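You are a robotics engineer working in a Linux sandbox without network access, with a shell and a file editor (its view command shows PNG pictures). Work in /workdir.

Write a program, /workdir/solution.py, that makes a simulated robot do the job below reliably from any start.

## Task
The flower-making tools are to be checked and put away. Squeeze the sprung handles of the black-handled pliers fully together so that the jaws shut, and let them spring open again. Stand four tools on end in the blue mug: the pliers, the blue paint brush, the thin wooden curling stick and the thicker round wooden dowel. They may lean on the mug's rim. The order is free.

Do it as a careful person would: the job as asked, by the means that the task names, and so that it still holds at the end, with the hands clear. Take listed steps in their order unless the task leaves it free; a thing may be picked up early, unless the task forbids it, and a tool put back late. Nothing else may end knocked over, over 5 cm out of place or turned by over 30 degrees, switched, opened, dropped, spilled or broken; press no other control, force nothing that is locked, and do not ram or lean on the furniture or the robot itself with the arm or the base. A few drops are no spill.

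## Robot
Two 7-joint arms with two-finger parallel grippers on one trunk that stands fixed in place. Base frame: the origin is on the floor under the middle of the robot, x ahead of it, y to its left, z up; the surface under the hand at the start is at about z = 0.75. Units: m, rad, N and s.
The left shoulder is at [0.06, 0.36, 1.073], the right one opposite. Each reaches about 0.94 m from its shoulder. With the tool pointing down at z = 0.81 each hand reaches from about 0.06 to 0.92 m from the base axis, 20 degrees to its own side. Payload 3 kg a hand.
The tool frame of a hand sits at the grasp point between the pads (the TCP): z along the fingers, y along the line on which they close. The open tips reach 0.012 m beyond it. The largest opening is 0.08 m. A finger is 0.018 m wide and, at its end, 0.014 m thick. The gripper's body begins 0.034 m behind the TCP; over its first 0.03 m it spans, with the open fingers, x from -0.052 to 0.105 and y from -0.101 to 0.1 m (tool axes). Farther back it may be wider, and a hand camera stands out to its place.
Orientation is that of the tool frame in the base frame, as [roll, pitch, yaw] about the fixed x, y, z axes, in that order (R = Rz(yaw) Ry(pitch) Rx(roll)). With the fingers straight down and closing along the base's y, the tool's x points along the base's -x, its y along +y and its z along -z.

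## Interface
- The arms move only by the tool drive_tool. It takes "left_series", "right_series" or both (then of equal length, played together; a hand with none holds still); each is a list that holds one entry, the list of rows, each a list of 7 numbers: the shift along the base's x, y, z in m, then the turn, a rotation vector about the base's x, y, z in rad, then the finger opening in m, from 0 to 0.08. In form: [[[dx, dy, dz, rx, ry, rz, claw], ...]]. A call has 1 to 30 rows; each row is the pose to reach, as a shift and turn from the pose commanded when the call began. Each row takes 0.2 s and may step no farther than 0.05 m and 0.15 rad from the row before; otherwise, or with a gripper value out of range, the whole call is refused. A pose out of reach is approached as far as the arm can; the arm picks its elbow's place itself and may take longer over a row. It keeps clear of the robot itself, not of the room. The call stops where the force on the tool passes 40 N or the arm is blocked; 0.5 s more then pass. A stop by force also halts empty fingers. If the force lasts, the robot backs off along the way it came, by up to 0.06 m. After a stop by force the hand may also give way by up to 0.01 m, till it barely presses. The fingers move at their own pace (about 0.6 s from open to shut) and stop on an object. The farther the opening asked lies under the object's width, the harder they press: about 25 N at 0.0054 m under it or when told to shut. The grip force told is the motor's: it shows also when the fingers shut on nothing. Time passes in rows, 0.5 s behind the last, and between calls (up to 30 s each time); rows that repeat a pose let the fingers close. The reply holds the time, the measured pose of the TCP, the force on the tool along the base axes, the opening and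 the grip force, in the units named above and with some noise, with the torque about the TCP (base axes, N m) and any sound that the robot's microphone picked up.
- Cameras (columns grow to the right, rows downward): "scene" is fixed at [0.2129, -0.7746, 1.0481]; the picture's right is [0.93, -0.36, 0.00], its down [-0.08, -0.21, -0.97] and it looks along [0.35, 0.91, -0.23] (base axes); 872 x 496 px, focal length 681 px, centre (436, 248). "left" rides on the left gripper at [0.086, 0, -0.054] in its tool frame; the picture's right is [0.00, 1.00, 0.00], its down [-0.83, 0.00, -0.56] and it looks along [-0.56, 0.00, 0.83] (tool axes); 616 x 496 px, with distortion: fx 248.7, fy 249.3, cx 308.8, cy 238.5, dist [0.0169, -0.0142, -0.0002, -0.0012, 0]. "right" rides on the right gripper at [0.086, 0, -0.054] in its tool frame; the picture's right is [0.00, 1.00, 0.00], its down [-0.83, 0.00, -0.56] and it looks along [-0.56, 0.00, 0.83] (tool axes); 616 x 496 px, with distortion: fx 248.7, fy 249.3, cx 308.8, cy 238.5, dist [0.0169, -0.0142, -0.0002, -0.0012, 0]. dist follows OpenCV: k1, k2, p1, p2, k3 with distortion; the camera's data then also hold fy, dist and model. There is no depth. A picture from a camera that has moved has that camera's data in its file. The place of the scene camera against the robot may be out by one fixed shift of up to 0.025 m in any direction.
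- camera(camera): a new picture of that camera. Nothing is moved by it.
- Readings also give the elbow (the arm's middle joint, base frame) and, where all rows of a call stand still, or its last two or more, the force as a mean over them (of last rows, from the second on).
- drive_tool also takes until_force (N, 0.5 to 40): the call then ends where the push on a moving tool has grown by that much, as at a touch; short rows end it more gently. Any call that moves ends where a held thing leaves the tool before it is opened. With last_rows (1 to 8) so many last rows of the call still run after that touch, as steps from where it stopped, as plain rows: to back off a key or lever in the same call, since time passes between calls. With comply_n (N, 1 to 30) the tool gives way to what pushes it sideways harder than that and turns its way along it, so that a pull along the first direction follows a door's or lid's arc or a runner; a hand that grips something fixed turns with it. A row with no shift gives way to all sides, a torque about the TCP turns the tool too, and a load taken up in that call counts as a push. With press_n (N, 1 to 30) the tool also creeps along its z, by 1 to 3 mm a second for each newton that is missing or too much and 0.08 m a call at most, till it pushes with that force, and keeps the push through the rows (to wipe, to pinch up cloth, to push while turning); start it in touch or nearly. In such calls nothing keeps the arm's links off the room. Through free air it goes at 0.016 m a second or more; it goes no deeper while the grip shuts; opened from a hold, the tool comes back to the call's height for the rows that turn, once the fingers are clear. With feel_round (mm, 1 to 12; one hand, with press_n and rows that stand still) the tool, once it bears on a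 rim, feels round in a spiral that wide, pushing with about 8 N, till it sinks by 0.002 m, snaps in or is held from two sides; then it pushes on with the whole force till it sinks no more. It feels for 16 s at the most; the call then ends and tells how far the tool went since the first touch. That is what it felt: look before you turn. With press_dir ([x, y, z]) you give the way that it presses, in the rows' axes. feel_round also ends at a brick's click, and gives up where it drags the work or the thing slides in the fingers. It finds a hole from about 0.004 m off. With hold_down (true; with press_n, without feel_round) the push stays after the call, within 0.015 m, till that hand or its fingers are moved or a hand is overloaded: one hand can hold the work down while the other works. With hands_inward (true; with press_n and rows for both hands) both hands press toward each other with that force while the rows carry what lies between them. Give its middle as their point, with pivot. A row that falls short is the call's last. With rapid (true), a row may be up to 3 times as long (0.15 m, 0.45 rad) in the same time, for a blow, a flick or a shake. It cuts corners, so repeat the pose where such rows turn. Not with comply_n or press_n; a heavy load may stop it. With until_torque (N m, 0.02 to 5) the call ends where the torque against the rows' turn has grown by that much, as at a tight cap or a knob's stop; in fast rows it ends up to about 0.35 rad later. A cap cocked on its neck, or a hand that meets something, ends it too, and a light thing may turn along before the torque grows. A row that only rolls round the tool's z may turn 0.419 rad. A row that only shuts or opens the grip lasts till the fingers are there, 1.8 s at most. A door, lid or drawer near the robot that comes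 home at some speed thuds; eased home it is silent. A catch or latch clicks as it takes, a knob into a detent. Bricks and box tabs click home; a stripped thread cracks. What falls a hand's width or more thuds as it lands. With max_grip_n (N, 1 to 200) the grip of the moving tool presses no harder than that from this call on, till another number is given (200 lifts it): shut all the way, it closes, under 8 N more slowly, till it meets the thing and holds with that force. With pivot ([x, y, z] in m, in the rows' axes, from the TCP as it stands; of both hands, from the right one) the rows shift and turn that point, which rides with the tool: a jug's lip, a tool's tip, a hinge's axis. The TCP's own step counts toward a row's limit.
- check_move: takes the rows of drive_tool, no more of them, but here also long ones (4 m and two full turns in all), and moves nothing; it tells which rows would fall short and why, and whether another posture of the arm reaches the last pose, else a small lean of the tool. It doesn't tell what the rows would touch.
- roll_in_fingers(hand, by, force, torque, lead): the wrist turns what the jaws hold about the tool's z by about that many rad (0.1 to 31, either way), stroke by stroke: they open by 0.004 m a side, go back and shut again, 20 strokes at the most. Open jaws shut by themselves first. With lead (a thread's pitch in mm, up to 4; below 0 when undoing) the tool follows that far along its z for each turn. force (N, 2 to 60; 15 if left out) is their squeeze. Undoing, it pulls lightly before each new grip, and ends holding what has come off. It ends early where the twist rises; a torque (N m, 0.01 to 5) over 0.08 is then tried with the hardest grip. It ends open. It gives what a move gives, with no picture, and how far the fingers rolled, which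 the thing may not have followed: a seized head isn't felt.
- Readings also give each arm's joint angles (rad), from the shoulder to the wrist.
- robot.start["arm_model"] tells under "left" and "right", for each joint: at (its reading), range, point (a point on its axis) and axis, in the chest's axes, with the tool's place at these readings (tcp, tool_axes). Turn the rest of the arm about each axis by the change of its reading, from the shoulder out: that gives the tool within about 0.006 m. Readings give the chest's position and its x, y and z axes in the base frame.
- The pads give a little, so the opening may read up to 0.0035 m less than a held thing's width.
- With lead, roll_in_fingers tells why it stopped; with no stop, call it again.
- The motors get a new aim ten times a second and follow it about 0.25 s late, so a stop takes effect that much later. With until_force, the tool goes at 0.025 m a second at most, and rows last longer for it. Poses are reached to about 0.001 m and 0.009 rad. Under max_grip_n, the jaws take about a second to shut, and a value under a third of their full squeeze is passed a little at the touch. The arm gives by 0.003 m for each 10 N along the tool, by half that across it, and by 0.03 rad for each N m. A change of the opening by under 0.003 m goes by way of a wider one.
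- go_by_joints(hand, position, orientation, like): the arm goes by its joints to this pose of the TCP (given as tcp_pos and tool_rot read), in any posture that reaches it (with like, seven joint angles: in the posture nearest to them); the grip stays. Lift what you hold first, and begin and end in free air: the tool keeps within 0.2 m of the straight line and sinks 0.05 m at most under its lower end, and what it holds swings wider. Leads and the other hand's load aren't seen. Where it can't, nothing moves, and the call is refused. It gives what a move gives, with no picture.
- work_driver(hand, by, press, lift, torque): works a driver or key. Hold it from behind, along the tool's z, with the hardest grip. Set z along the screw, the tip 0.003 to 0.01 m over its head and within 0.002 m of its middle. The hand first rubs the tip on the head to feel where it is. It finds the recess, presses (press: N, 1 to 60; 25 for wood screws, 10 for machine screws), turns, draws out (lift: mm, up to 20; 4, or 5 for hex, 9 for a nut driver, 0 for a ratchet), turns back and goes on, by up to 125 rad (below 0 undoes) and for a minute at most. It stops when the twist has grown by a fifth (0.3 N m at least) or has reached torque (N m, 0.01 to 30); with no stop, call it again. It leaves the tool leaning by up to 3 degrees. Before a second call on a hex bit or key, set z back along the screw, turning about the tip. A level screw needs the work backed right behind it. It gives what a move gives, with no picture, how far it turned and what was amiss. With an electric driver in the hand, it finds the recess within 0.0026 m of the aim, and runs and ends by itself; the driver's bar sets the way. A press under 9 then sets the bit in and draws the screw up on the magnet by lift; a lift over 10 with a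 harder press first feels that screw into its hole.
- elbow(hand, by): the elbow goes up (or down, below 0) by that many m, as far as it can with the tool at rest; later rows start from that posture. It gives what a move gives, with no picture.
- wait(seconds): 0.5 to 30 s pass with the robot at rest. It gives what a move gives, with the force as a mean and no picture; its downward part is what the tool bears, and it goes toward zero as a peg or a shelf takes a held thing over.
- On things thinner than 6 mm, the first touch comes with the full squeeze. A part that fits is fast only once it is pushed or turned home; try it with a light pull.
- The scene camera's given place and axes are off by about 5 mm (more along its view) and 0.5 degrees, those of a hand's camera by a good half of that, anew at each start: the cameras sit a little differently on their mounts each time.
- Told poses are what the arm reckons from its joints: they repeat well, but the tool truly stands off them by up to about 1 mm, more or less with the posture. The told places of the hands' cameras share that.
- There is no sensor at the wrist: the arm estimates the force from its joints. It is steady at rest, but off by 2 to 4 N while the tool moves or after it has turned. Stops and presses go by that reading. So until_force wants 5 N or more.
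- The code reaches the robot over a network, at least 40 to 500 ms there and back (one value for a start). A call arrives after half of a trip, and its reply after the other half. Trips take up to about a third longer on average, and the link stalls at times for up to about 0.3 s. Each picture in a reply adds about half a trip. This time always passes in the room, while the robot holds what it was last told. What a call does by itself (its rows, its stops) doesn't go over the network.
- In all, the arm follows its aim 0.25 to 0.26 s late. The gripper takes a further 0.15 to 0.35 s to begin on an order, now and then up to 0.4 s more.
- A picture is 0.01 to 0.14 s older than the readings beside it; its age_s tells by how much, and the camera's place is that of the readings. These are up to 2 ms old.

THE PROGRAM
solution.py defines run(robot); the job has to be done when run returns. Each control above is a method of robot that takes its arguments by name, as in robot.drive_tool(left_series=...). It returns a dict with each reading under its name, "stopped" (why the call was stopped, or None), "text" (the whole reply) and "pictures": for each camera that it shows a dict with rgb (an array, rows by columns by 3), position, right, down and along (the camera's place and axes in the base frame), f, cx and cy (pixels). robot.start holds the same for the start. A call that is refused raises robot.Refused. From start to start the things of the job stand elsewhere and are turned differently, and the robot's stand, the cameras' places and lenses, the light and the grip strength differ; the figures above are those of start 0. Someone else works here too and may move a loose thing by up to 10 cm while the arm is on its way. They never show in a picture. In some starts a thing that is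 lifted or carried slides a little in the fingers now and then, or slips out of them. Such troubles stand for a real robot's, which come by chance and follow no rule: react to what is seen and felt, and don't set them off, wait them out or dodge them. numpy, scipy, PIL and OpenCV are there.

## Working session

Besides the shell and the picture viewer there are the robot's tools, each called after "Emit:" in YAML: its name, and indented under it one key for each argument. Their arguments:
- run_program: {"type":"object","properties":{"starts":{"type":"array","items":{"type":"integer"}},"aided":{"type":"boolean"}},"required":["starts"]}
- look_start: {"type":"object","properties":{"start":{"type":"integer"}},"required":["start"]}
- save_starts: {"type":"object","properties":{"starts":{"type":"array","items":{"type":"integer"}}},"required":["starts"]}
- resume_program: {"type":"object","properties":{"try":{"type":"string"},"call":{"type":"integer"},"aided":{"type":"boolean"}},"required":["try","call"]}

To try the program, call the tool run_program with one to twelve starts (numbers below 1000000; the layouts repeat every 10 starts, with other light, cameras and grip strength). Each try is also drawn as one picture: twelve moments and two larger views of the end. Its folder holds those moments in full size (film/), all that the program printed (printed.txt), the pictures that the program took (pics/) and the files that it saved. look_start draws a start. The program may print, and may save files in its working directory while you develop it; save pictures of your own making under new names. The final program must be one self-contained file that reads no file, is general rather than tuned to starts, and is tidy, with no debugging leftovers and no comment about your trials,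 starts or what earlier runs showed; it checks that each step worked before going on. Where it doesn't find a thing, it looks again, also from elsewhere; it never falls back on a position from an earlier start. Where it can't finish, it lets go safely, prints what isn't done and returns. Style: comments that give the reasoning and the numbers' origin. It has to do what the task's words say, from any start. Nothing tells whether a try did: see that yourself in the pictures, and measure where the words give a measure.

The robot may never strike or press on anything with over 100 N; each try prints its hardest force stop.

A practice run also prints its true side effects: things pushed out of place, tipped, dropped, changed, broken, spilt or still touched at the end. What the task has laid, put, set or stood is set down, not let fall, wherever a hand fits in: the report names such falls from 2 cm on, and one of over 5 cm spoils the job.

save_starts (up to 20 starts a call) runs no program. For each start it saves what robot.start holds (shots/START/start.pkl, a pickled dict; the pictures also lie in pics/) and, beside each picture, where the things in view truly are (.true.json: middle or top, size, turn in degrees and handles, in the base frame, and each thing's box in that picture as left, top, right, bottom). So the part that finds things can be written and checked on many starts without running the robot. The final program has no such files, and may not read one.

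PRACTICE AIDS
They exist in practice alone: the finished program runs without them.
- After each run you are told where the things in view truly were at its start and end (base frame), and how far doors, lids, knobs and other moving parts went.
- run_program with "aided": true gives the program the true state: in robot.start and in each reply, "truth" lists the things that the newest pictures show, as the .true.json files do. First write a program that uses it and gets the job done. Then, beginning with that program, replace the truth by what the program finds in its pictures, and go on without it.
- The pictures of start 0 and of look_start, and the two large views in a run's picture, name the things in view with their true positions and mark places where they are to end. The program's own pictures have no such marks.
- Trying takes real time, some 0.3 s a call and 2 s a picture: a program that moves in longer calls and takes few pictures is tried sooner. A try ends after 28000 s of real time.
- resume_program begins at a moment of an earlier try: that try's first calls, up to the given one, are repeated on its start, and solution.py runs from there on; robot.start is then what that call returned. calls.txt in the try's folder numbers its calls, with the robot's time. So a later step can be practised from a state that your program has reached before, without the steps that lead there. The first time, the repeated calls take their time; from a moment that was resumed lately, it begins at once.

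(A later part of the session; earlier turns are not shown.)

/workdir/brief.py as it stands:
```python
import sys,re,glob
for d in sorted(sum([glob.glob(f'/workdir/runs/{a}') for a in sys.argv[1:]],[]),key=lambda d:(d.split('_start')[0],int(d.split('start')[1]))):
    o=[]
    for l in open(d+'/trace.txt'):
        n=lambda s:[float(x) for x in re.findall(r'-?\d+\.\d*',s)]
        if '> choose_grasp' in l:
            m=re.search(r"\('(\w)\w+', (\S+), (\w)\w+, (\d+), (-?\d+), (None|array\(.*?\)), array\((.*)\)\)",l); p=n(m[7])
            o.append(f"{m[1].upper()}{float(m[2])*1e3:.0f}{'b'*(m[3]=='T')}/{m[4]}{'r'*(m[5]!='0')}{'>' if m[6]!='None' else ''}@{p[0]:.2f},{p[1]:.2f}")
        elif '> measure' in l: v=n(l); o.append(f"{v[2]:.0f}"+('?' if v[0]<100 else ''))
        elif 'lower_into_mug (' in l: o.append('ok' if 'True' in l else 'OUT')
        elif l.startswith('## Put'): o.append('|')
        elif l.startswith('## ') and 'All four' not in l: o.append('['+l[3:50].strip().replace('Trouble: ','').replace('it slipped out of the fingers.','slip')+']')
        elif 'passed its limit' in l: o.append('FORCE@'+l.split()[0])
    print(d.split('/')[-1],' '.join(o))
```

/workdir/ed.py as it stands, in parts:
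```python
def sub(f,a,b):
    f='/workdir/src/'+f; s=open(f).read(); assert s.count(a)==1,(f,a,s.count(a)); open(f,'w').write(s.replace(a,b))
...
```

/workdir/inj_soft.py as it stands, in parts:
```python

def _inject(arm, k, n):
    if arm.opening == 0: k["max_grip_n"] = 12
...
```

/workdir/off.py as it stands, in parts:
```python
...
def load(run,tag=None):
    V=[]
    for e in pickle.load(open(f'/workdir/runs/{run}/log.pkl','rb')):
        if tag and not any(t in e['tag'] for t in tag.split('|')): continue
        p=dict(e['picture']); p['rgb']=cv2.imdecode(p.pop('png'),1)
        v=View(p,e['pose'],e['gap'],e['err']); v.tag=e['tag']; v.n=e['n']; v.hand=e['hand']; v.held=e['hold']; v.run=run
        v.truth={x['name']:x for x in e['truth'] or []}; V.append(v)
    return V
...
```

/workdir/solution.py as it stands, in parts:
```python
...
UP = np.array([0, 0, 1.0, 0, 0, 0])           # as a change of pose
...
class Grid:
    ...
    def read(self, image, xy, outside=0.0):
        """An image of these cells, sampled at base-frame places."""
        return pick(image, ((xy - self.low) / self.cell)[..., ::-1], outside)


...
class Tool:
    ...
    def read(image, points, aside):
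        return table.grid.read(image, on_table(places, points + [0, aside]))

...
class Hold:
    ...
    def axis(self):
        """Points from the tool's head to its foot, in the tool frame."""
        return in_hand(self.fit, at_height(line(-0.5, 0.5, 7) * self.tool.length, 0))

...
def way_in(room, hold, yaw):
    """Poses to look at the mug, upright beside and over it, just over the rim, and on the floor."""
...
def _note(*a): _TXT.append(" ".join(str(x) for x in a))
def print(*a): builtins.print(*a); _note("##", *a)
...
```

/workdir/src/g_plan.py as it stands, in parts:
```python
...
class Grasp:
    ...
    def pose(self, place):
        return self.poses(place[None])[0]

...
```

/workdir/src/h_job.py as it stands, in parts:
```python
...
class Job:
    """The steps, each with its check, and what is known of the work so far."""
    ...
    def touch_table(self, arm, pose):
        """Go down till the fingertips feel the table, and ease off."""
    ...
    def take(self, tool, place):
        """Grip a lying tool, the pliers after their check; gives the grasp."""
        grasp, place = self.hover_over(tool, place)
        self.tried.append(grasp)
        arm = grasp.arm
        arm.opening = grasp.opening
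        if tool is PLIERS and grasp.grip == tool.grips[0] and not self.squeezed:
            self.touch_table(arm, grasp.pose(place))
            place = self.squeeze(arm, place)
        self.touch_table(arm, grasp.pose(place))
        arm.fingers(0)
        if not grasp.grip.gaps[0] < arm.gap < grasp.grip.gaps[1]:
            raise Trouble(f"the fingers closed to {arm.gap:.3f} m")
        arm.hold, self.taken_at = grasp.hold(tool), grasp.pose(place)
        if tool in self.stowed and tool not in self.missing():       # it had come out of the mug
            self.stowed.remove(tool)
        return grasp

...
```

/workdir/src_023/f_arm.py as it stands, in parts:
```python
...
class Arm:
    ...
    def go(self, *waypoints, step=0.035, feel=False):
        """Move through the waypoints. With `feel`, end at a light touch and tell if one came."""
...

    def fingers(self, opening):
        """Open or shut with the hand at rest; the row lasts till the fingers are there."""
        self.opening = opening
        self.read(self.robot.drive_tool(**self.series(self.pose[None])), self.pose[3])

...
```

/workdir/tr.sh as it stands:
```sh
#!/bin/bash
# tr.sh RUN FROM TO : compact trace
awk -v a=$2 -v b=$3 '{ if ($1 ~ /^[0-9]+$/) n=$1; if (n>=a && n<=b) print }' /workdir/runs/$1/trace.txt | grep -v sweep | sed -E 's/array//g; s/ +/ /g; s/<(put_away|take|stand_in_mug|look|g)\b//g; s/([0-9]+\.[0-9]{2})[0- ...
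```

```bash
cd /workdir && python3 brief.py '024*'; grep -n "Trouble" runs/024_start32/trace.txt; ./tr.sh 024_start32 30 130 220
```

```text
024_start32 | R-46/10r>@0.73,-0.36 L-44/30@0.51,-0.04 L-44/30@0.50,-0.07 30 30 [slip] | R18b/30r>@0.67,-0.32 [slip] | R18b/30r>@0.67,-0.32 [the fingers closed to 0.000 m.] | L-38/20@0.52,0.35 20 24 24 ok | R-47/20@0.52,-0.44 20 20 19 ok | R-47/30@0.61,0.14 33 35 35 ok | R18b/20r>@0.68,-0.31 [the fingers closed to 0.000 m.] | R18b/20r>@0.68,-0.31 [the fingers closed to 0.000 m.] [Not done, or not seen to be done: standing the]
98:## Trouble: it slipped out of the fingers.
152:## Trouble: it slipped out of the fingers.
205:## Trouble: the fingers closed to 0.000 m.
386:## Trouble: the fingers closed to 0.000 m.
445:## Trouble: the fingers closed to 0.000 m.
30 go_to_rest<rest<survey right t=107.0 [0.4509, -0.5998, 1.0796] [ 0. -0. -0.] F [-1.1, 1.3, 0.2] gap 0.08 0.1 q [ 0. -0.3 -0.5 2.3 -0.2 1.1 -0.4] 
## Putting away the pliers.
31 can_go<choose_grasp<hover_over right every row is in reach
 > choose_grasp ('right', -0.046, False, 10, 25, ([ 0.506 , -0.04 , 3.1416]), ([ 0.7251, -0.3641, 3.2463]))
32 go<travel<hover_over right t=114.1 [0.7697, -0.3867, 0.9634] [31. 10. 0.] F [-2.6, 2.9, -1.3] gap 0.08 0.0 q [ 0.2 0.7 -0.3 1.3 0.1 1.3 -0.6] 
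33 picture<hover_over right
 > find_lying [([ 0.7267, -0.3636, 3.2725])]
 > find_mug [ 0.6884 -0.2067 4.7124]
34 go<travel<hover_over right t=116.7 [0.7716, -0.3863, 0.8337] [33. 10. -0.] F [-1.1, 3.6, -0.6] gap 0.08 0.1 q [ 0.2 0.9 -0.3 1.3 0.1 1.1 -0.6] 
35 picture<hover_over right
 > find_lying [([ 0.7276, -0.361 , 3.2463])]
36 go<touch_table right t=118.6 [0.772, -0.3844, 0.8334] [31. 10. 0.] F [-1.4, 0.4, -1.2] gap 0.0321 0.1 q [ 0.2 0.9 -0.3 1.3 0.1 1.1 -0.6] 
37 go<touch_table right t=122.6 [0.7734, -0.3839, 0.7684] [31. 10. -0.] F [-1.0, 1.9, 1.1] gap 0.0321 0.1 q [ 0.2 1. -0.2 1.3 0.1 1. -0.6] 
38 go<touch_table right t=125.2 [0.7726, -0.3845, 0.7635] [31. 10. 0.] F [-0.8, -1.0, 0.0] gap 0.032 0.0 q [ 0.2 1. -0.2 1.3 0.1 1. -0.6] STOP 10 touch; the commanded pose now lies on the row's line, as far along as the 
39 go<touch_table right t=126.0 [0.7727, -0.3842, 0.7645] [31. 10. -0.] F [0.8, 0.2, -2.2] gap 0.0321 0.1 q [ 0.2 1. -0.2 1.3 0.1 1. -0.6] 
40 fingers right t=127.2 [0.7726, -0.3842, 0.7644] [31. 10. -0.] F [0.9, 0.5, -1.7] gap 0.0088 34.8 q [ 0.2 1. -0.2 1.3 0.1 1. -0.6] 
41 go<travel<lay_down right t=131.4 [0.548, -0.0678, 0.8335] [25. 10. -0.] F [-0.2, -2.0, -2.3] gap 0.0079 35.3 q [ 0.7 0.5 -0.1 2. 0.1 0.8 0. ] 
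42 go<touch_table<lay_down right t=132.6 [0.5479, -0.0679, 0.7935] [25. 10. -0.] F [1.7, 0.5, -1.3] gap 0.0079 35.2 q [ 0.6 0.6 -0.1 2. 0.1 0.7 0. ] 
43 go<touch_table<lay_down right t=134.6 [0.5485, -0.0681, 0.7683] [25. 10. 0.] F [-2.3, -1.0, 1.6] gap 0.0083 34.7 q [ 0.6 0.6 -0.1 2. 0.1 0.7 0. ] 
44 go<touch_table<lay_down right t=136.1 [0.5488, -0.0682, 0.7666] [25. 10. 0.] F [1.2, -0.1, 0.0] gap 0.0085 34.9 q [ 0.7 0.6 -0.1 2. 0.2 0.7 -0. ] STOP 5 touch; the commanded pose now lies on the row's line, as far alo
45 go<touch_table<lay_down right t=136.9 [0.5482, -0.0673, 0.7677] [25. 10. 0.] F [1.4, 0.1, -1.8] gap 0.0085 35.0 q [ 0.7 0.6 -0.1 2. 0.2 0.7 0. ] 
46 fingers<release<lay_down right t=137.9 [0.5483, -0.0673, 0.7678] [25. 10. 0.] F [2.1, 0.7, -1.5] gap 0.0244 0.2 q [ 0.7 0.6 -0.1 2. 0.2 0.7 0. ] 
47 go<lay_down right t=139.2 [0.5478, -0.0684, 0.8379] [25. 10. 0.] F [1.3, 0.5, -0.5] gap 0.0244 0.1 q [ 0.7 0.5 -0.1 2. 0.1 0.8 0. ] 
48 go<go_to_rest<rest right t=141.2 [0.5475, -0.068, 1.0794] [25. 10. 0.] F [0.1, 1.9, -2.6] gap 0.0244 0.0 q [ 0.7 0.2 -0.1 1.8 0. 1.4 0.1] 
49 go_to_rest<rest right t=143.8 [0.4509, -0.5998, 1.0798] [ 0. -0. 0.] F [0.3, 1.5, 0.8] gap 0.0244 0.1 q [ 0. -0.3 -0.5 2.3 -0.2 1.1 -0.4] 
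50 can_go<choose_grasp<hover_over left every row is in reach
 > choose_grasp ('left', -0.044, False, 30, 0, None, ([ 0.506 , -0.04 , 3.1416]))
51 go<travel<hover_over left t=149.6 [0.5494, -0.0406, 0.9643] [-0. 30. 0.] F [1.0, 1.1, -2.6] gap 0.08 0.0 q [0.4 0.7 0.3 1.4 0.1 1.5 0.6] 
52 picture<hover_over left
 > find_lying [([ 0.4985, -0.0679, 3.6521])]
53 can_go<choose_grasp<hover_over left every row is in reach
 > choose_grasp ('left', -0.044, False, 30, 0, None, ([ 0.4985, -0.0679, 3.6521]))
54 go<travel<hover_over left t=152.4 [0.5367, -0.0464, 0.966] [29. 30. -0.] F [0.6, 0.1, -1.1] gap 0.08 0.0 q [0.4 0.5 0.3 1.7 0.4 1.2 1. ] 
55 picture<hover_over left
 > find_lying [([ 0.4986, -0.0675, 3.6477])]
 > find_mug [ 0.6908 -0.2081 2.0944]
56 go<travel<hover_over left t=154.5 [0.537, -0.0464, 0.8344] [29. 30. -0.] F [0.9, -0.4, -1.9] gap 0.08 0.1 q [0.4 0.7 0.2 1.7 0.4 1. 0.9] 
57 picture<hover_over left
 > find_lying [([ 0.4988, -0.0671, 3.6477])]
58 go<touch_table left t=155.9 [0.5358, -0.0464, 0.7954] [29. 30. -0.] F [1.4, 0.4, -0.4] gap 0.08 0.1 q [0.4 0.8 0.2 1.7 0.3 1. 0.8] 
59 go<touch_table left t=157.9 [0.5369, -0.0456, 0.7683] [29. 30. -0.] F [-1.4, 0.5, -1.0] gap 0.08 0.0 q [0.4 0.8 0.2 1.7 0.3 0.9 0.8] 
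60 go<touch_table left t=159.8 [0.5372, -0.0459, 0.7651] [29. 30. 0.] F [-0.6, 0.3, 2.4] gap 0.08 0.1 q [0.4 0.8 0.2 1.7 0.3 0.9 0.8] STOP 7 touch; the commanded pose now lies on the row's line, as far along as the tool 
61 go<touch_table left t=160.6 [0.5374, -0.0457, 0.7662] [29. 30. 0.] F [-0.3, 0.8, 2.3] gap 0.08 0.1 q [0.4 0.8 0.2 1.7 0.3 0.9 0.8] 
62 fingers<squeeze left t=162.3 [0.537, -0.0457, 0.7662] [29. 30. 0.] F [-0.4, 0.1, 1.2] gap 0.0446 35.0 q [0.4 0.8 0.2 1.7 0.3 0.9 0.8] thud 
63 fingers<squeeze left t=163.7 [0.537, -0.0457, 0.7662] [29. 30. 0.] F [-0.3, -0.1, 1.2] gap 0.0796 0.1 q [0.4 0.8 0.2 1.7 0.3 0.9 0.8] 
64 go<squeeze left t=164.8 [0.5371, -0.0463, 0.8356] [29. 30. 0.] F [0.1, 0.1, 0.3] gap 0.0796 0.1 q [0.4 0.7 0.2 1.7 0.4 1. 0.9] 
65 picture<squeeze left
 > find_lying [([ 0.4976, -0.0683, 3.6346])]
66 go<touch_table left t=166.5 [0.5357, -0.047, 0.7957] [28. 30. 0.] F [-0.5, -0.9, 1.2] gap 0.0796 0.0 q [0.4 0.8 0.2 1.7 0.3 1. 0.8] 
67 go<touch_table left t=168.4 [0.5359, -0.0485, 0.7686] [28. 30. -0.] F [0.7, -0.1, -0.6] gap 0.0796 0.1 q [0.4 0.8 0.2 1.7 0.3 0.9 0.8] 
68 go<touch_table left t=170.3 [0.536, -0.0484, 0.7652] [28. 30. -0.] F [0.1, 0.3, 1.1] gap 0.0796 0.3 q [0.4 0.8 0.2 1.7 0.3 0.9 0.8] STOP 7 touch; the commanded pose now lies on the row's line, as far along as the tool
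69 go<touch_table left t=171.1 [0.5357, -0.0482, 0.7665] [28. 30. -0.] F [-0.1, -0.3, 1.0] gap 0.0796 0.0 q [0.4 0.8 0.2 1.7 0.3 0.9 0.8] 
70 fingers left t=173.0 [0.5358, -0.0481, 0.7664] [28. 30. -0.] F [-0.5, 0.1, 1.1] gap 0.0446 35.2 q [0.4 0.8 0.2 1.7 0.3 0.9 0.8] thud 
71 can_go<reachable<approach_mug left every row is in reach
72 go<travel<approach_mug left t=178.4 [0.602, -0.1223, 0.955] [-87. -17. 1.] F [-0.3, 0.6, -0.8] gap 0.0446 35.6 q [ 0.2 0.6 0.6 1.6 -0.1 0.7 -0.8] 
73 picture<approach_mug left
 > measure (999.0, ([-0.0447, 30. , 3.2086, -0.0011]))
 > find_mug [ 0.6888 -0.2081 1.9199]
74 can_go<reachable<approach_mug left every row is in reach
75 go<lower_into_mug left t=182.9 [0.6844, -0.2264, 0.9644] [-87. -50. -0.] F [-0.8, -0.7, 0.5] gap 0.0445 34.5 q [ 0.2 1.1 0.8 1.2 0. 0.5 -1.1] 
76 picture<lower_into_mug left
 > measure (999.0, ([-0.0447, 29.6 , 2.9794, 0. ]))
77 go<lower_into_mug left t=184.9 [0.6842, -0.2263, 0.9655] [-87. -50. 0.] F [0.4, -0.2, -0.2] gap 0.0445 34.7 q [ 0.2 1.1 0.8 1.2 0. 0.5 -1.1] 
78 go<is_held_up<lower_into_mug left t=187.5 [0.6842, -0.2213, 0.9405] [-87. -51. -0.] F [0.0, 0.7, 0.6] gap 0.0 27.2 q [ 0.2 1.1 0.9 1.2 0. 0.5 -1.1] STOP 11 the held thing left the tool thud, thud 
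## Trouble: it slipped out of the fingers.
79 fingers<release<let_go left t=188.7 [0.6842, -0.2213, 0.9403] [-87. -51. -0.] F [-0.2, 0.4, 0.6] gap 0.02 0.1 q [ 0.2 1.1 0.9 1.2 0. 0.5 -1.1] 
80 go<go_to_rest<let_go left t=190.2 [0.6835, -0.221, 1.0805] [-87. -51. -0.] F [-1.2, 1.0, 1.1] gap 0.02 0.1 q [ 0.2 1. 0.9 1.2 0.1 0.7 -1. ] 
81 go_to_rest<let_go left t=193.2 [0.4493, 0.6003, 1.0799] [ 0. -0. -0.] F [-2.0, -0.1, 1.8] gap 0.02 0.1 q [-0.2 -0.3 -0.3 2.3 -0.1 1.1 -0.5] 
 > find_lying [([ 0.6665, -0.3192, 4.6644])]
 > find_lying [([0.5221, 0.3465, 0.1047])]
 > find_lying [([ 0.519 , -0.4375, 8.8881]), ([0.6072, 0.1371, 2.2558])]
 > find_mug [ 0.688 -0.2076 4.7124]
111 go_to_rest<rest<survey right t=224.7 [0.4489, -0.601, 1.0802] [0. 0. 0.] F [0.6, 1.8, 0.8] gap 0.08 0.1 q [ 0. -0.3 -0.5 2.3 -0.2 1.1 -0.4] 
## Putting away the pliers.
112 can_go<choose_grasp<hover_over right every row is in reach
 > choose_grasp ('right', 0.018, True, 30, 6, ([ 0.506 , -0.32 , 5.7596]), ([ 0.6665, -0.3192, 4.6644]))
113 go<travel<hover_over right t=232.4 [0.6655, -0.335, 0.9677] [-93. 30. 6.] F [1.8, -0.3, -0.5] gap 0.08 0.0 q [ 0.2 0.3 -0.3 2. 0.8 0.9 1. ] 
114 picture<hover_over right
 > find_lying [([ 0.6645, -0.317 , 4.6295])]
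 > find_mug None
115 go<travel<hover_over right t=234.4 [0.6619, -0.3351, 0.8379] [-95. 30. 6.] F [2.6, 2.2, 1.0] gap 0.08 0.1 q [ 0.1 0.5 -0.2 2. 1. 0.8 0.8] 
116 picture<hover_over right
 > find_lying [([ 0.665 , -0.3179, 4.6033])]
117 go<touch_table right t=236.1 [0.6621, -0.3348, 0.8381] [-96. 30. 6.] F [1.8, -0.7, 0.4] gap 0.0364 0.0 q [ 0.1 0.5 -0.2 2. 1. 0.7 0.8] 
118 go<touch_table right t=240.0 [0.6617, -0.3346, 0.7719] [-96. 30. 6.] F [0.5, 0.0, 0.6] gap 0.0364 0.0 q [ 0.1 0.7 -0.1 2. 1.1 0.7 0.7] 
119 go<touch_table right t=242.2 [0.6622, -0.335, 0.768] [-96. 30. 6.] F [1.0, 0.4, -0.4] gap 0.0364 0.3 q [ 0.1 0.7 -0.2 2. 1.1 0.7 0.7] STOP 8 touch; the commanded pose now lies on the row's line, as far along as the t
120 go<touch_table right t=243.0 [0.6624, -0.3349, 0.7691] [-96. 30. 6.] F [1.3, 0.2, -0.3] gap 0.0364 0.1 q [ 0.1 0.7 -0.2 2. 1.1 0.7 0.7] 
121 fingers right t=244.4 [0.6625, -0.3351, 0.7701] [-96. 30. 6.] F [2.6, 0.4, 1.8] gap 0.0112 35.1 q [ 0.1 0.7 -0.2 2. 1.1 0.7 0.7] 
122 go<travel<lay_down right t=245.5 [0.6618, -0.3355, 0.8013] [-97. 30. 6.] F [-1.4, 2.4, -0.2] gap 0.0 24.4 q [ 0.1 0.6 -0.2 2. 1.1 0.7 0.7] STOP 3 the held thing left the tool 
## Trouble: it slipped out of the fingers.
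123 fingers<release<let_go right t=246.7 [0.6617, -0.3357, 0.7983] [-96. 30. 6.] F [1.3, 0.5, 0.2] gap 0.02 0.0 q [ 0.1 0.6 -0.2 2. 1.1 0.7 0.7] 
124 go<go_to_rest<let_go right t=249.8 [0.6624, -0.3353, 1.0787] [-96. 30. 6.] F [-0.1, 1.0, 0.5] gap 0.02 0.1 q [ 0.2 0.1 -0.3 2. 0.7 1.1 1.2] 
125 go_to_rest<let_go right t=252.8 [0.4502, -0.5998, 1.08] [-0. -0. -0.] F [1.1, 2.7, -0.2] gap 0.02 0.1 q [ 0. -0.3 -0.5 2.3 -0.2 1.1 -0.4] 
```

View /workdir/runs/024_start32/film.png

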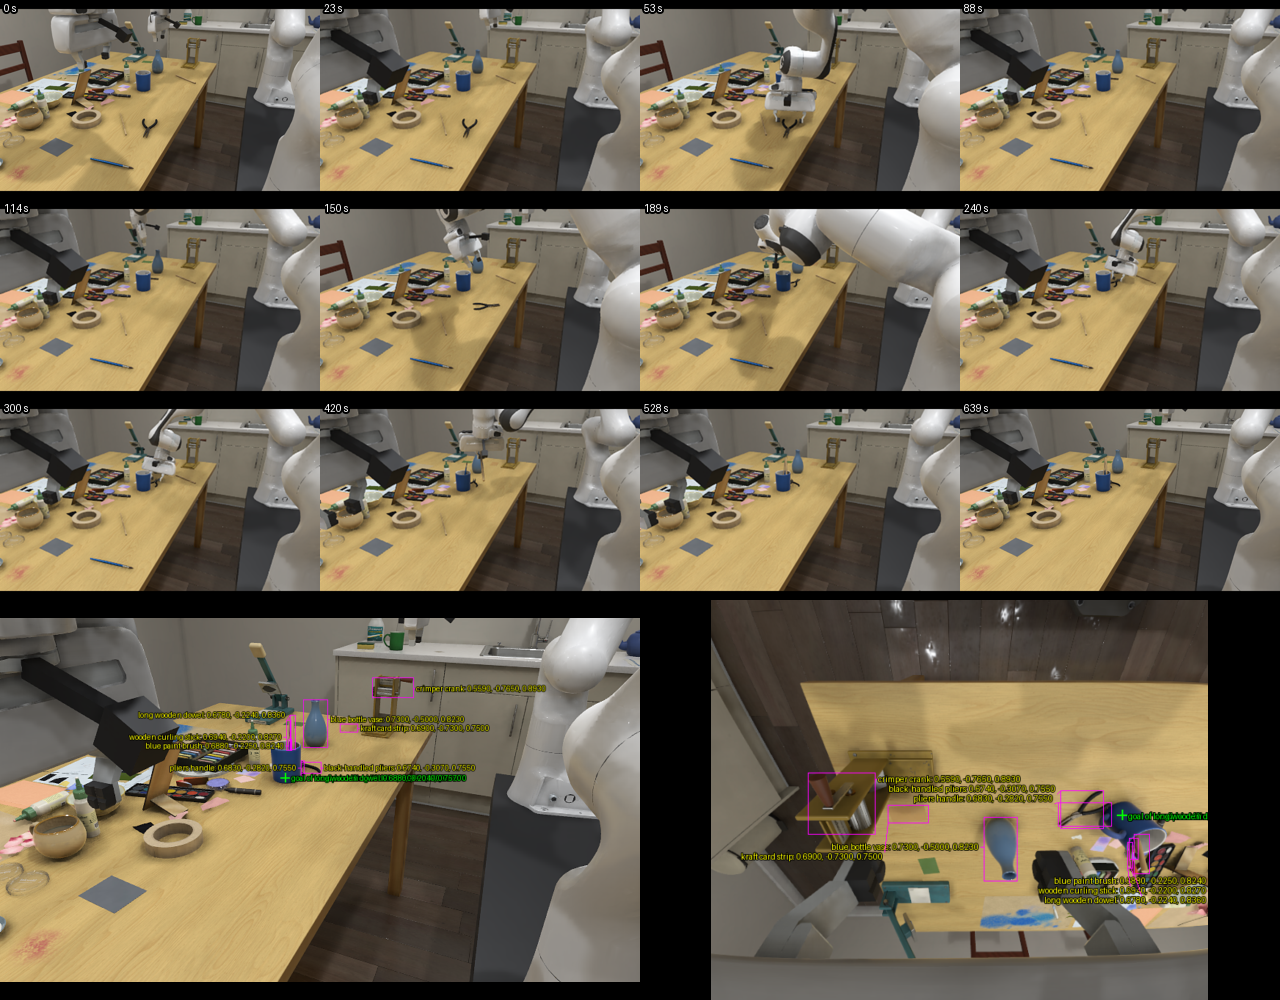

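```bash
cd /workdir && cat inj_soft.py; python3 brief.py '021*'; python3 brief.py '022*'; python3 - <<'E'
import glob,re,os
for d in sorted(glob.glob('runs/*')):
    p=d+'/printed.txt'
    if not os.path.exists(p): continue
    t=open(p).read()
    s=open(d+'/solution.py').read()
    inj = s.count('def _inject')>1
    if 'slipped' in t and not inj:
        print(d, t.count('slipped out'), end=' ')
        if os.path.exists(d+'/trace.txt'):
            L=open(d+'/trace.txt').read().split('\n'); tg=None
            for l in L:
                m=re.search(r't=([0-9.]+)',l)
                if ' fingers<take' in l: tg=float(m.group(1)); g=re.search(r'gap \S+ \S+',l).group(0)
                if 'left the tool' in l:
                    print('|',l.split()[1][:30],'dt',round(float(m.group(1))-(tg or 0),1),g,re.search(r'row \d+',l).group(0),l[l.find('left the tool')+13:][:30],end=' ')
        print()
E
```

```text
def _inject(arm, k, n):
    if arm.opening == 0: k["max_grip_n"] = 12
_put = Job.put_away
def _p(job, tool, place):
    try: _put(job, tool, place)
    except Trouble as t: print("Trouble:", t)
    raise SystemError("stop")
Job.put_away = _p
traceback.format_exc = (lambda f: lambda: "" if "SystemError" in f() else f())(traceback.format_exc)
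021_start140 | L-44/30@0.60,0.26 30 30 30 ok []
021_start706 | L-44/20@0.59,0.21 25 30 29 ok []
021_start928 | R-44/40@0.55,-0.18 40 40 40 ok []
022_start140 | L-44/30@0.60,0.26 30 30 30 ok []
022_start706 | L-44/20@0.59,0.21 20 20 20 ok []
022_start928 | R-44/30@0.55,-0.18 28 30 29 ok []
runs/007_start0 1 | go<travel<stand_in_mug<put_awa dt 7.5 gap 0.0447 25.0 row 9 ; the commanded pose is now th 
runs/012_start18 1 
runs/017_start3 1 | go<lower_into_mug<g<stand_in_m dt 15.1 gap 0.0446 34.1 row 9 ; the commanded pose is now th 
runs/017_start4 1 | go<lower_into_mug<g<stand_in_m dt 30.9 gap 0.045 22.3 row 6 ; the commanded pose is now th 
runs/017_start5 1 | go<travel<approach_mug<_a dt 30.1 gap 0.0445 33.0 row 5 ; the commanded pose is now th 
runs/020_start140 1 
runs/020_start706 1 
runs/020_start928 1 
runs/023_start32 1 | go<lower_into_mug<g<stand_in_m dt 7.4 gap 0.0446 35.0 row 10 ; the commanded pose is now th 
runs/024_start32 2 | go<is_held_up<lower_into_mug<g dt 14.5 gap 0.0446 35.2 row 11 ; the commanded pose is now th | go<travel<lay_down<put_away dt 1.1 gap 0.0112 35.1 row 3 ; the commanded pose is now th 
```

```bash
cd /workdir && ./tr.sh 024_start32 155 170 200; grep -n "choose_grasp (" runs/024_start32/trace.txt | tail -3; python3 - <<'E'
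import pickle,cv2,numpy as np
L=pickle.load(open('/workdir/runs/024_start32/log.pkl','rb'))
ims=[]
for l in L:
    if l['n'] in (76,114,116,158,160) or ('hover' in l['tag'] and l['n']>280):
        print(l['n'],l['tag'][:20],[(t['centre'],t.get('yaw'),t.get('tilt')) for t in l['truth'] if 'black-h' in t['name']])
        ims.append(cv2.imdecode(l['picture']['png'],1)[...,::-1])
ims=[ims[0],ims[1],ims[2],ims[-1]]
cv2.imwrite('/workdir/pics/tmp_a.png',np.vstack([np.hstack(ims[:2]),np.hstack(ims[2:4])]))
E
```

```text
155 go_to_rest<rest<survey right t=284.3 [0.4503, -0.5994, 1.0796] [ 0. -0. 0.] F [-0.8, 3.1, -0.7] gap 0.08 0.0 q [ 0. -0.3 -0.5 2.3 -0.2 1.1 -0.4] 
## Putting away the pliers.
156 can_go<choose_grasp<hover_over right every row is in reach
 > choose_grasp ('right', 0.018, True, 30, 6, ([ 0.506 , -0.32 , 5.7596]), ([ 0.6684, -0.3189, 4.7735]))
157 go<travel<hover_over right t=292.7 [0.6676, -0.3366, 0.9679] [-87. 30. 6.] F [0.1, 1.8, 1.2] gap 0.08 0.2 q [ 0.2 0.3 -0.3 2. 0.8 1. 0.9] 
158 picture<hover_over right
 > find_lying [([ 0.6679, -0.315 , 4.7997])]
 > find_mug None
159 go<travel<hover_over right t=294.7 [0.6684, -0.3328, 0.8384] [-85. 30. 6.] F [2.9, 1.5, -0.7] gap 0.08 0.0 q [ 0.1 0.6 -0.2 1.9 0.9 0.9 0.7] 
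160 picture<hover_over right
 > find_lying [([ 0.6681, -0.3141, 4.7735])]
161 go<touch_table right t=296.4 [0.6685, -0.332, 0.8384] [-87. 30. 6.] F [1.3, -0.4, 0.8] gap 0.0361 0.1 q [ 0.1 0.6 -0.2 2. 0.9 0.8 0.7] 
162 go<touch_table right t=300.4 [0.6681, -0.3309, 0.7722] [-86. 30. 6.] F [-1.5, 1.7, -0.7] gap 0.0361 0.0 q [ 0.1 0.7 -0.2 1.9 1. 0.8 0.6] 
163 go<touch_table right t=302.1 [0.6684, -0.3313, 0.768] [-86. 30. 6.] F [2.7, -0.6, 2.1] gap 0.0361 0.1 q [ 0.1 0.7 -0.2 1.9 1. 0.8 0.6] STOP 6 touch; the commanded pose now lies on the row's line, 
164 go<touch_table right t=302.9 [0.6686, -0.3312, 0.7692] [-86. 30. 6.] F [2.8, 0.0, -0.5] gap 0.0361 0.1 q [ 0.1 0.7 -0.2 1.9 1. 0.8 0.6] 
165 fingers right t=304.1 [0.6687, -0.3317, 0.772] [-86. 29. 6.] F [1.5, 0.0, 6.7] gap 0.0 26.0 q [ 0.1 0.7 -0.2 1.9 1. 0.8 0.6] 
## Trouble: the fingers closed to 0.000 m.
166 fingers<release<let_go right t=305.7 [0.6687, -0.3317, 0.7721] [-86. 30. 6.] F [1.2, -1.5, 0.8] gap 0.02 0.0 q [ 0.1 0.7 -0.2 1.9 1. 0.8 0.6] 
167 go<go_to_rest<let_go right t=308.1 [0.6674, -0.3322, 1.0774] [-86. 29. 6.] F [4.3, 0.1, 0.2] gap 0.02 0.1 q [ 0.2 0.2 -0.3 1.9 0.6 1.2 1.1] 
168 go_to_rest<let_go right t=310.9 [0.4499, -0.6005, 1.08] [-0. -0. 0.] F [1.2, 1.2, 1.7] gap 0.02 0.0 q [ 0. -0.3 -0.5 2.3 -0.2 1.1 -0.4] 
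332:   > choose_grasp ('right', -0.047, False, 30, 0, None, array([0.6076, 0.1364, 5.3931]))
372:   > choose_grasp ('right', 0.018, True, 20, 6, array([ 0.506 , -0.36  ,  5.7596]), array([ 0.6752, -0.3135,  5.0091]))
431:   > choose_grasp ('right', 0.018, True, 20, 6, array([ 0.506 , -0.36  ,  5.7596]), array([ 0.6804, -0.3102,  5.3145]))
76 picture<look<lower_i [([0.694, -0.23, 0.92], 55.0, 100)]
114 picture<look<hover_o [([0.656, -0.313, 0.755], -92.0, 180)]
116 picture<look<hover_o [([0.656, -0.313, 0.755], -92.0, 180)]
158 picture<look<hover_o [([0.658, -0.313, 0.755], -84.0, 180)]
160 picture<look<hover_o [([0.658, -0.313, 0.755], -84.0, 180)]
295 picture<look<hover_o [([0.664, -0.311, 0.755], -73.0, 180)]
297 picture<look<hover_o [([0.664, -0.311, 0.755], -73.0, 180)]
343 picture<look<hover_o [([0.67, -0.31, 0.755], -54.0, 180)]
345 picture<look<hover_o [([0.67, -0.31, 0.755], -54.0, 180)]
```

View /workdir/pics/tmp_a.png

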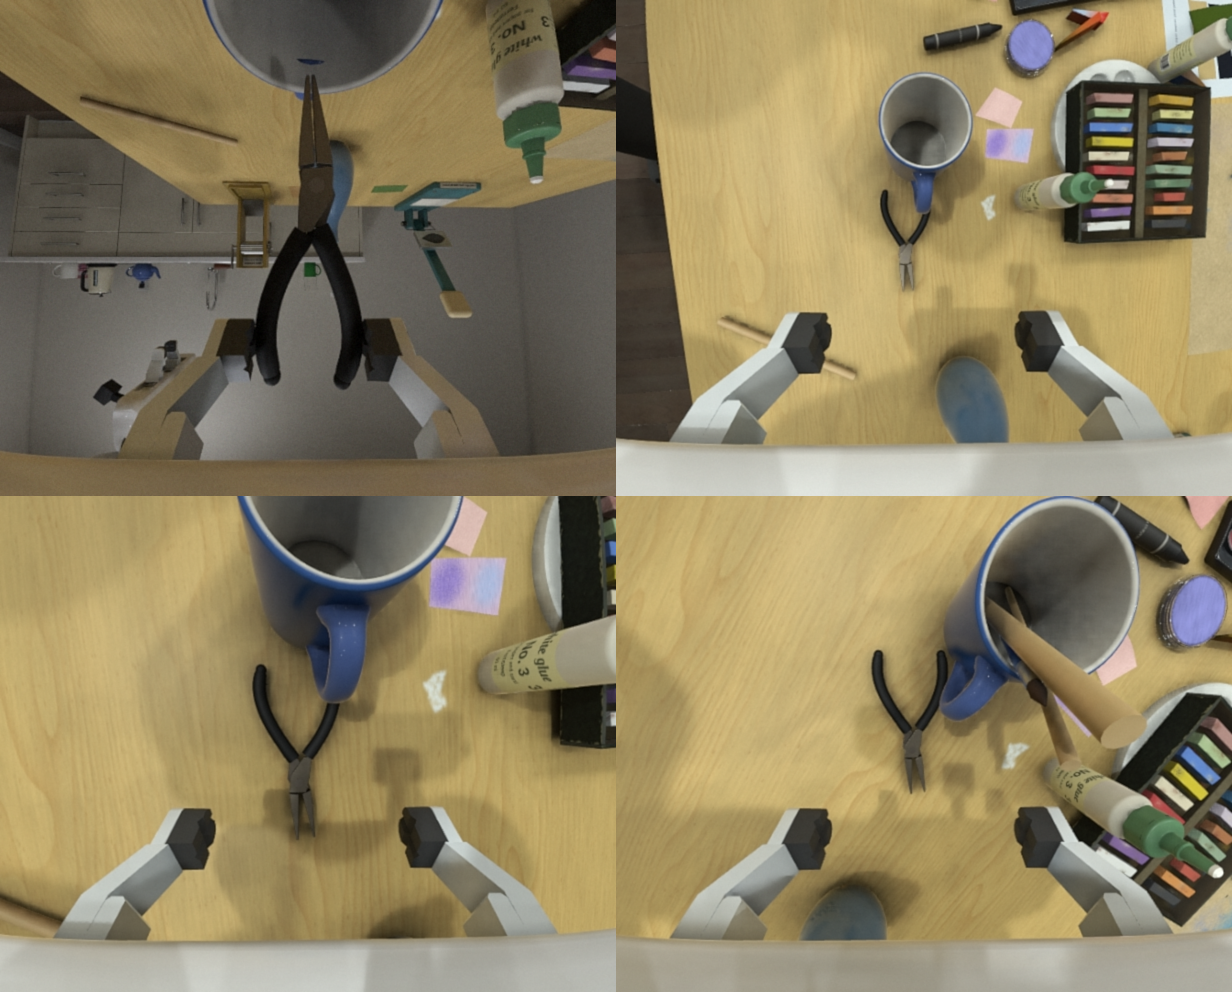

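```bash
cd /workdir && cat > slide.py <<'E'
import pickle,glob,sys,numpy as np
from scipy.spatial.transform import Rotation
def rotation(pose): return Rotation.from_euler("ZXY", pose[..., [3, 5, 4]] + [0, 0, np.pi])
np.set_printoptions(suppress=True,precision=1,linewidth=200)
for d in sorted(sum((glob.glob('runs/'+a) for a in sys.argv[1:]),[])):
    try: L=pickle.load(open(d+'/log.pkl','rb'))
    except Exception: continue
    out=[];prev=None;cur=[]
    for l in L+[dict(hold=None)]:
        if not l.get('hold') or not l.get('truth'):
            if len(cur)>1:
                P=np.array([c[1] for c in cur]); out.append(f"{cur[0][0]}:{np.abs(P-P[0]).max():.0f}")
            cur=[]; continue
        key={'pliers':['black-h'],'paint brush':['blue paint'],'wooden stick or dowel':['curling','dowel']}.get(l['hold'][0],['curling','dowel'])
        c=[t for t in l['truth'] if any(k in t['name'] for k in key) and 'centre' in t]
        if not c: continue
        t=min(c,key=lambda t:np.linalg.norm(np.array(t['centre'])-l['pose'][:3]))
        p=rotation(l['pose']).inv().apply(np.array(t['centre'])-l['pose'][:3])*1000
        if cur and cur[0][0]!=t['name'].split()[-1]: continue
        cur.append((t['name'].split()[-1],p))
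    if out: print(d[5:],' '.join(out))
    del L
E
python3 slide.py '00[89]*' '01*' '02*'
```

```text
010_start10 pliers:1 brush:1 stick:0 dowel:1
010_start11 pliers:1 brush:1 dowel:5 stick:1
010_start12 pliers:3 brush:1 dowel:3 stick:2
010_start13 pliers:2 brush:1 dowel:2 stick:1
010_start4 pliers:4 brush:1 dowel:4 stick:1
010_start5 pliers:1 brush:1 stick:0 dowel:1
010_start6 pliers:1 brush:1 stick:1 dowel:1
010_start7 pliers:0 brush:2 dowel:1 stick:1
010_start8 pliers:1 brush:1 stick:1 dowel:1
010_start9 pliers:1 brush:0 stick:1 dowel:1
015_start0 pliers:1 brush:1 stick:1 dowel:1
015_start1 pliers:1 brush:1 dowel:1 stick:1
015_start2 pliers:1 brush:1 stick:1 dowel:1
015_start3 brush:2 stick:1
015_start4 pliers:0 brush:1 dowel:1 stick:1
015_start8 pliers:1 brush:1 stick:1 dowel:2
017_start0 pliers:3 brush:1 dowel:3 stick:3
017_start1 pliers:2 brush:4 stick:1 dowel:1
017_start2 pliers:3 pliers:1 brush:1 stick:1 dowel:1
017_start3 pliers:0 pliers:1 brush:3 stick:3 dowel:1
017_start4 pliers:1 pliers:1 brush:1 dowel:3 stick:1
017_start5 pliers:2 pliers:1 brush:2 stick:2 dowel:1
017_start6 pliers:2 brush:1 stick:1 dowel:1
017_start7 pliers:6 brush:2 dowel:2 stick:1
018_start1 pliers:1 brush:1 dowel:2 stick:1
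018_start3 pliers:1 brush:0 stick:1 dowel:1
018_start6 pliers:0 brush:1 dowel:1 stick:2
018_start8 pliers:1 stick:26 dowel:2
018_start9 pliers:2 brush:1 dowel:1 stick:1
019_start0 pliers:1
019_start1 pliers:1
019_start2 pliers:1
019_start3 pliers:1
019_start5 pliers:1
019_start6 pliers:1
019_start7 pliers:1
019_start8 pliers:1
019_start9 pliers:1
021_start140 pliers:1
021_start706 pliers:3
021_start928 pliers:1
022_start140 pliers:1
022_start706 pliers:0
022_start928 pliers:0
023_start251 pliers:1 brush:1 dowel:1 stick:1
023_start31 pliers:3 brush:1 stick:1 dowel:1
023_start32 brush:2 dowel:1 stick:1 pliers:1
023_start35 pliers:1 brush:3 stick:1 dowel:1
023_start36 pliers:1 brush:1 dowel:1 stick:1
023_start39 pliers:1 brush:1 stick:1 dowel:1
024_start32 pliers:1 brush:1 dowel:1 stick:1
```

```bash
cd /workdir && cat src/e_hold.py | sed -n 1,60p; cat inj_pl.py inj_slip.py
```

```text
# --------------------------------------------------------------------------- a tool in the hand

PINCH = np.array([-0.006, 0, 0.009])      # where tilted pads that touch the table meet a tool


def stroke(x, y):
    """A smooth line through points given in mm, as (x, y, 0) in m at steps of about 4 mm."""
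    xs = np.linspace(x[0], x[-1], int(abs(x[-1] - x[0]) / 4) + 2)
    return np.r_[at_height(np.c_[xs, np.interp(xs, x, y)], 0) / 1000, BREAK]


def round_outline(x, radius):
    """The sides of a turned shape, and the half of each end's edge that faces the camera."""
    arc = heading(np.linspace(0, np.pi, 6))
    ends = [np.r_[np.c_[np.full(6, x[i]), radius[i] * arc] / 1000, BREAK] for i in (0, -1)]
    return np.vstack([stroke(x, radius), stroke(x, np.negative(radius)), *ends, *ends])


def pliers_outline(bend):
    """Shut pliers; their jaws bend to one side or, turned over, to the other."""
    outer = np.array([[-61, -51, -41, -31, -21, -11, -1, 6, 19, 29, 39, 49, 63],
                      [18.5, 21.5, 22.6, 21.7, 18.7, 14.5, 9.5, 6, 7, 6.7, 5.8, 4.3, 1.9]])
    inner = np.array([[-59, -51, -41, -31, -21, -11, -3], [11.5, 13, 14.2, 13, 9.8, 5.2, 0.5]])
    return np.vstack([stroke(x, side * y + bend * np.maximum(x - 21, 0))
                      for x, y in (outer, inner) for side in (-1, 1)])


OUTLINES = {PLIERS: [pliers_outline(0.1), pliers_outline(-0.1)],
            BRUSH: [round_outline([-72, -62, -38, 20, 72.5], [0.3, 2.8, 3.4, 3.8, 2.1])],
            ROD: [round_outline([-84.5, 84.5], [4.9, 4.9]),           # the dowel, and
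                  round_outline([-82.5, 0, 82.5], [2.9, 2.8, 1.9]),   # the stick either way round
                  round_outline([-82.5, 0, 82.5], [1.9, 2.8, 2.9])]}


def in_hand(fit, points):
    """A held tool's own points (their z is toward the camera) in the tool frame.

    `fit` is where along it the pads are, its angle from the hand's x toward z, and its skew and
    offset toward y; or rows of these.
    """
    at, angle, skew, offset = np.moveaxis(fit[..., None, :], -1, 0)
    run = points[:, 0] - at
    return PINCH + np.stack([run * np.cos(angle) + points[:, 2] * np.sin(angle),
                             points[:, 1] + run * skew + offset,
                             run * np.sin(angle) - points[:, 2] * np.cos(angle)], -1)


@dataclass
class Hold:
    """A tool in the fingers, and how it sits there (see `in_hand`)."""
    tool: Tool
    grip: Grip
    fit: np.ndarray

    def axis(self):
        """Points from the tool's head to its foot, in the tool frame."""
        return in_hand(self.fit, at_height(line(-0.5, 0.5, 7) * self.tool.length, 0))

    def measure(self, view):

_S = dict(rng=None, hold=None, left=0, count=0)
def _inject(arm, k, n):
    if _S["rng"] is None: _S["rng"] = np.random.default_rng(int(abs(np.sum(arm.posture) + arm.pose.sum()) * 1e6) + SEED)
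    if not arm.hold or arm.opening: return
    if arm.hold is not _S["hold"]:
        _S["hold"] = arm.hold
        _S["left"] = int(_S["rng"].uniform(8, 42)) if _S["count"] < 3 and arm.gap > 0.03 else 1e9
    rows = k[arm.side + "_series"][0]
    for i, r in enumerate(rows):
        _S["left"] -= 1
        if _S["left"] < 0:
            _S["left"] = 1e9; _S["count"] += 1
            i = min(i, 22)
            while len(rows) < i + 8: rows.append(list(rows[-1]))
            del rows[i + 8:]
            for q in rows[i:i + 3]: q[6] = 0.08
            for q in rows[i + 4:]: q[:6] = rows[i + 3][:6]
            _note("## INJ", n, np.round(arm.pose[:3] + r[:3], 2)); break
_put = Job.put_away
def _p(job, tool, place):
    if tool is not PLIERS: raise SystemError("stop")
    _put(job, tool, place)
Job.put_away = _p
traceback.format_exc = (lambda f: lambda: "" if "SystemError" in f() else f())(traceback.format_exc)
SEED = 0

_S = dict(rng=None, hold=None, left=0, count={})
def _inject(arm, k, n):
    if _S["rng"] is None: _S["rng"] = np.random.default_rng(int(abs(np.sum(arm.posture) + arm.pose.sum()) * 1e6))
    if not arm.hold or arm.opening: return
    t = arm.hold.tool
    if arm.hold is not _S["hold"]:
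        _S["hold"] = arm.hold
        _S["left"] = _S["rng"].uniform(0.15, 0.85) if _S["count"].get(t, 0) < TOOLS.count(t) else 1e9
    rows = k[arm.side + "_series"][0]; p = np.zeros(3)
    for i, r in enumerate(rows):
        _S["left"] -= np.linalg.norm(r[:3] - p); p = np.array(r[:3])
        if _S["left"] < 0:
            _S["left"] = 1e9; _S["count"][t] = _S["count"].get(t, 0) + 1
            i = min(i, 22)
            while len(rows) < i + 8: rows.append(list(rows[-1]))
            for q in rows[i:i + 3]: q[6] = 0.08 if arm.gap > 0.03 else arm.gap + 0.006
            _note("## INJ", n, np.round(arm.pose[:3] + p, 2)); break
```

```bash
cd /workdir && python3 - <<'E'
from ed import *
sub('h_job.py','''        self.touch_table(arm, grasp.pose(place))
        arm.fingers(0)
        if not grasp''','''        self.touch_table(arm, grasp.pose(place))
        # A rolled hand sinks as it shuts, or its lower finger would rise over the tool's axis.
        arm.fingers(0, sink=grasp.opening / 2 * abs(np.sin(grasp.roll)))
        if not grasp''')
sub('f_arm.py','''    def fingers(self, opening):
        """Open or shut with the hand at rest; the row lasts till the fingers are there."""
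        self.opening = opening
''','''    def fingers(self, opening, sink=0):
        """Open or shut; a row with the hand at rest lasts till the fingers are there."""
        self.opening = opening
        if sink:
            self.go(self.pose - sink * UP)
''')
E
cat > inj_long.py <<'E'

def _inject(arm, k, n):
    if arm.opening == 0: k["max_grip_n"] = FORCE
_low = Job.lower_into_mug
def _l(job, arm, yaw):
    for i in range(8):
        w = way_in(job.room, arm.hold, yaw)
        _note("cycle", i)
        arm.go(*w[1:4], step=0.025); arm.go(*w[2::-1], step=0.025)
    return _low(job, arm, yaw)
Job.lower_into_mug = _l
_put = Job.put_away
def _p(job, tool, place):
    try: _put(job, tool, place)
    except Trouble as t: print("Trouble:", t)
    raise SystemError("stop")
Job.put_away = _p
traceback.format_exc = (lambda f: lambda: "" if "SystemError" in f() else f())(traceback.format_exc)
E
./build.sh; cat inj_long.py >> solution.py; echo "FORCE = 200" >> solution.py
```

```text
1409 solution.py
```

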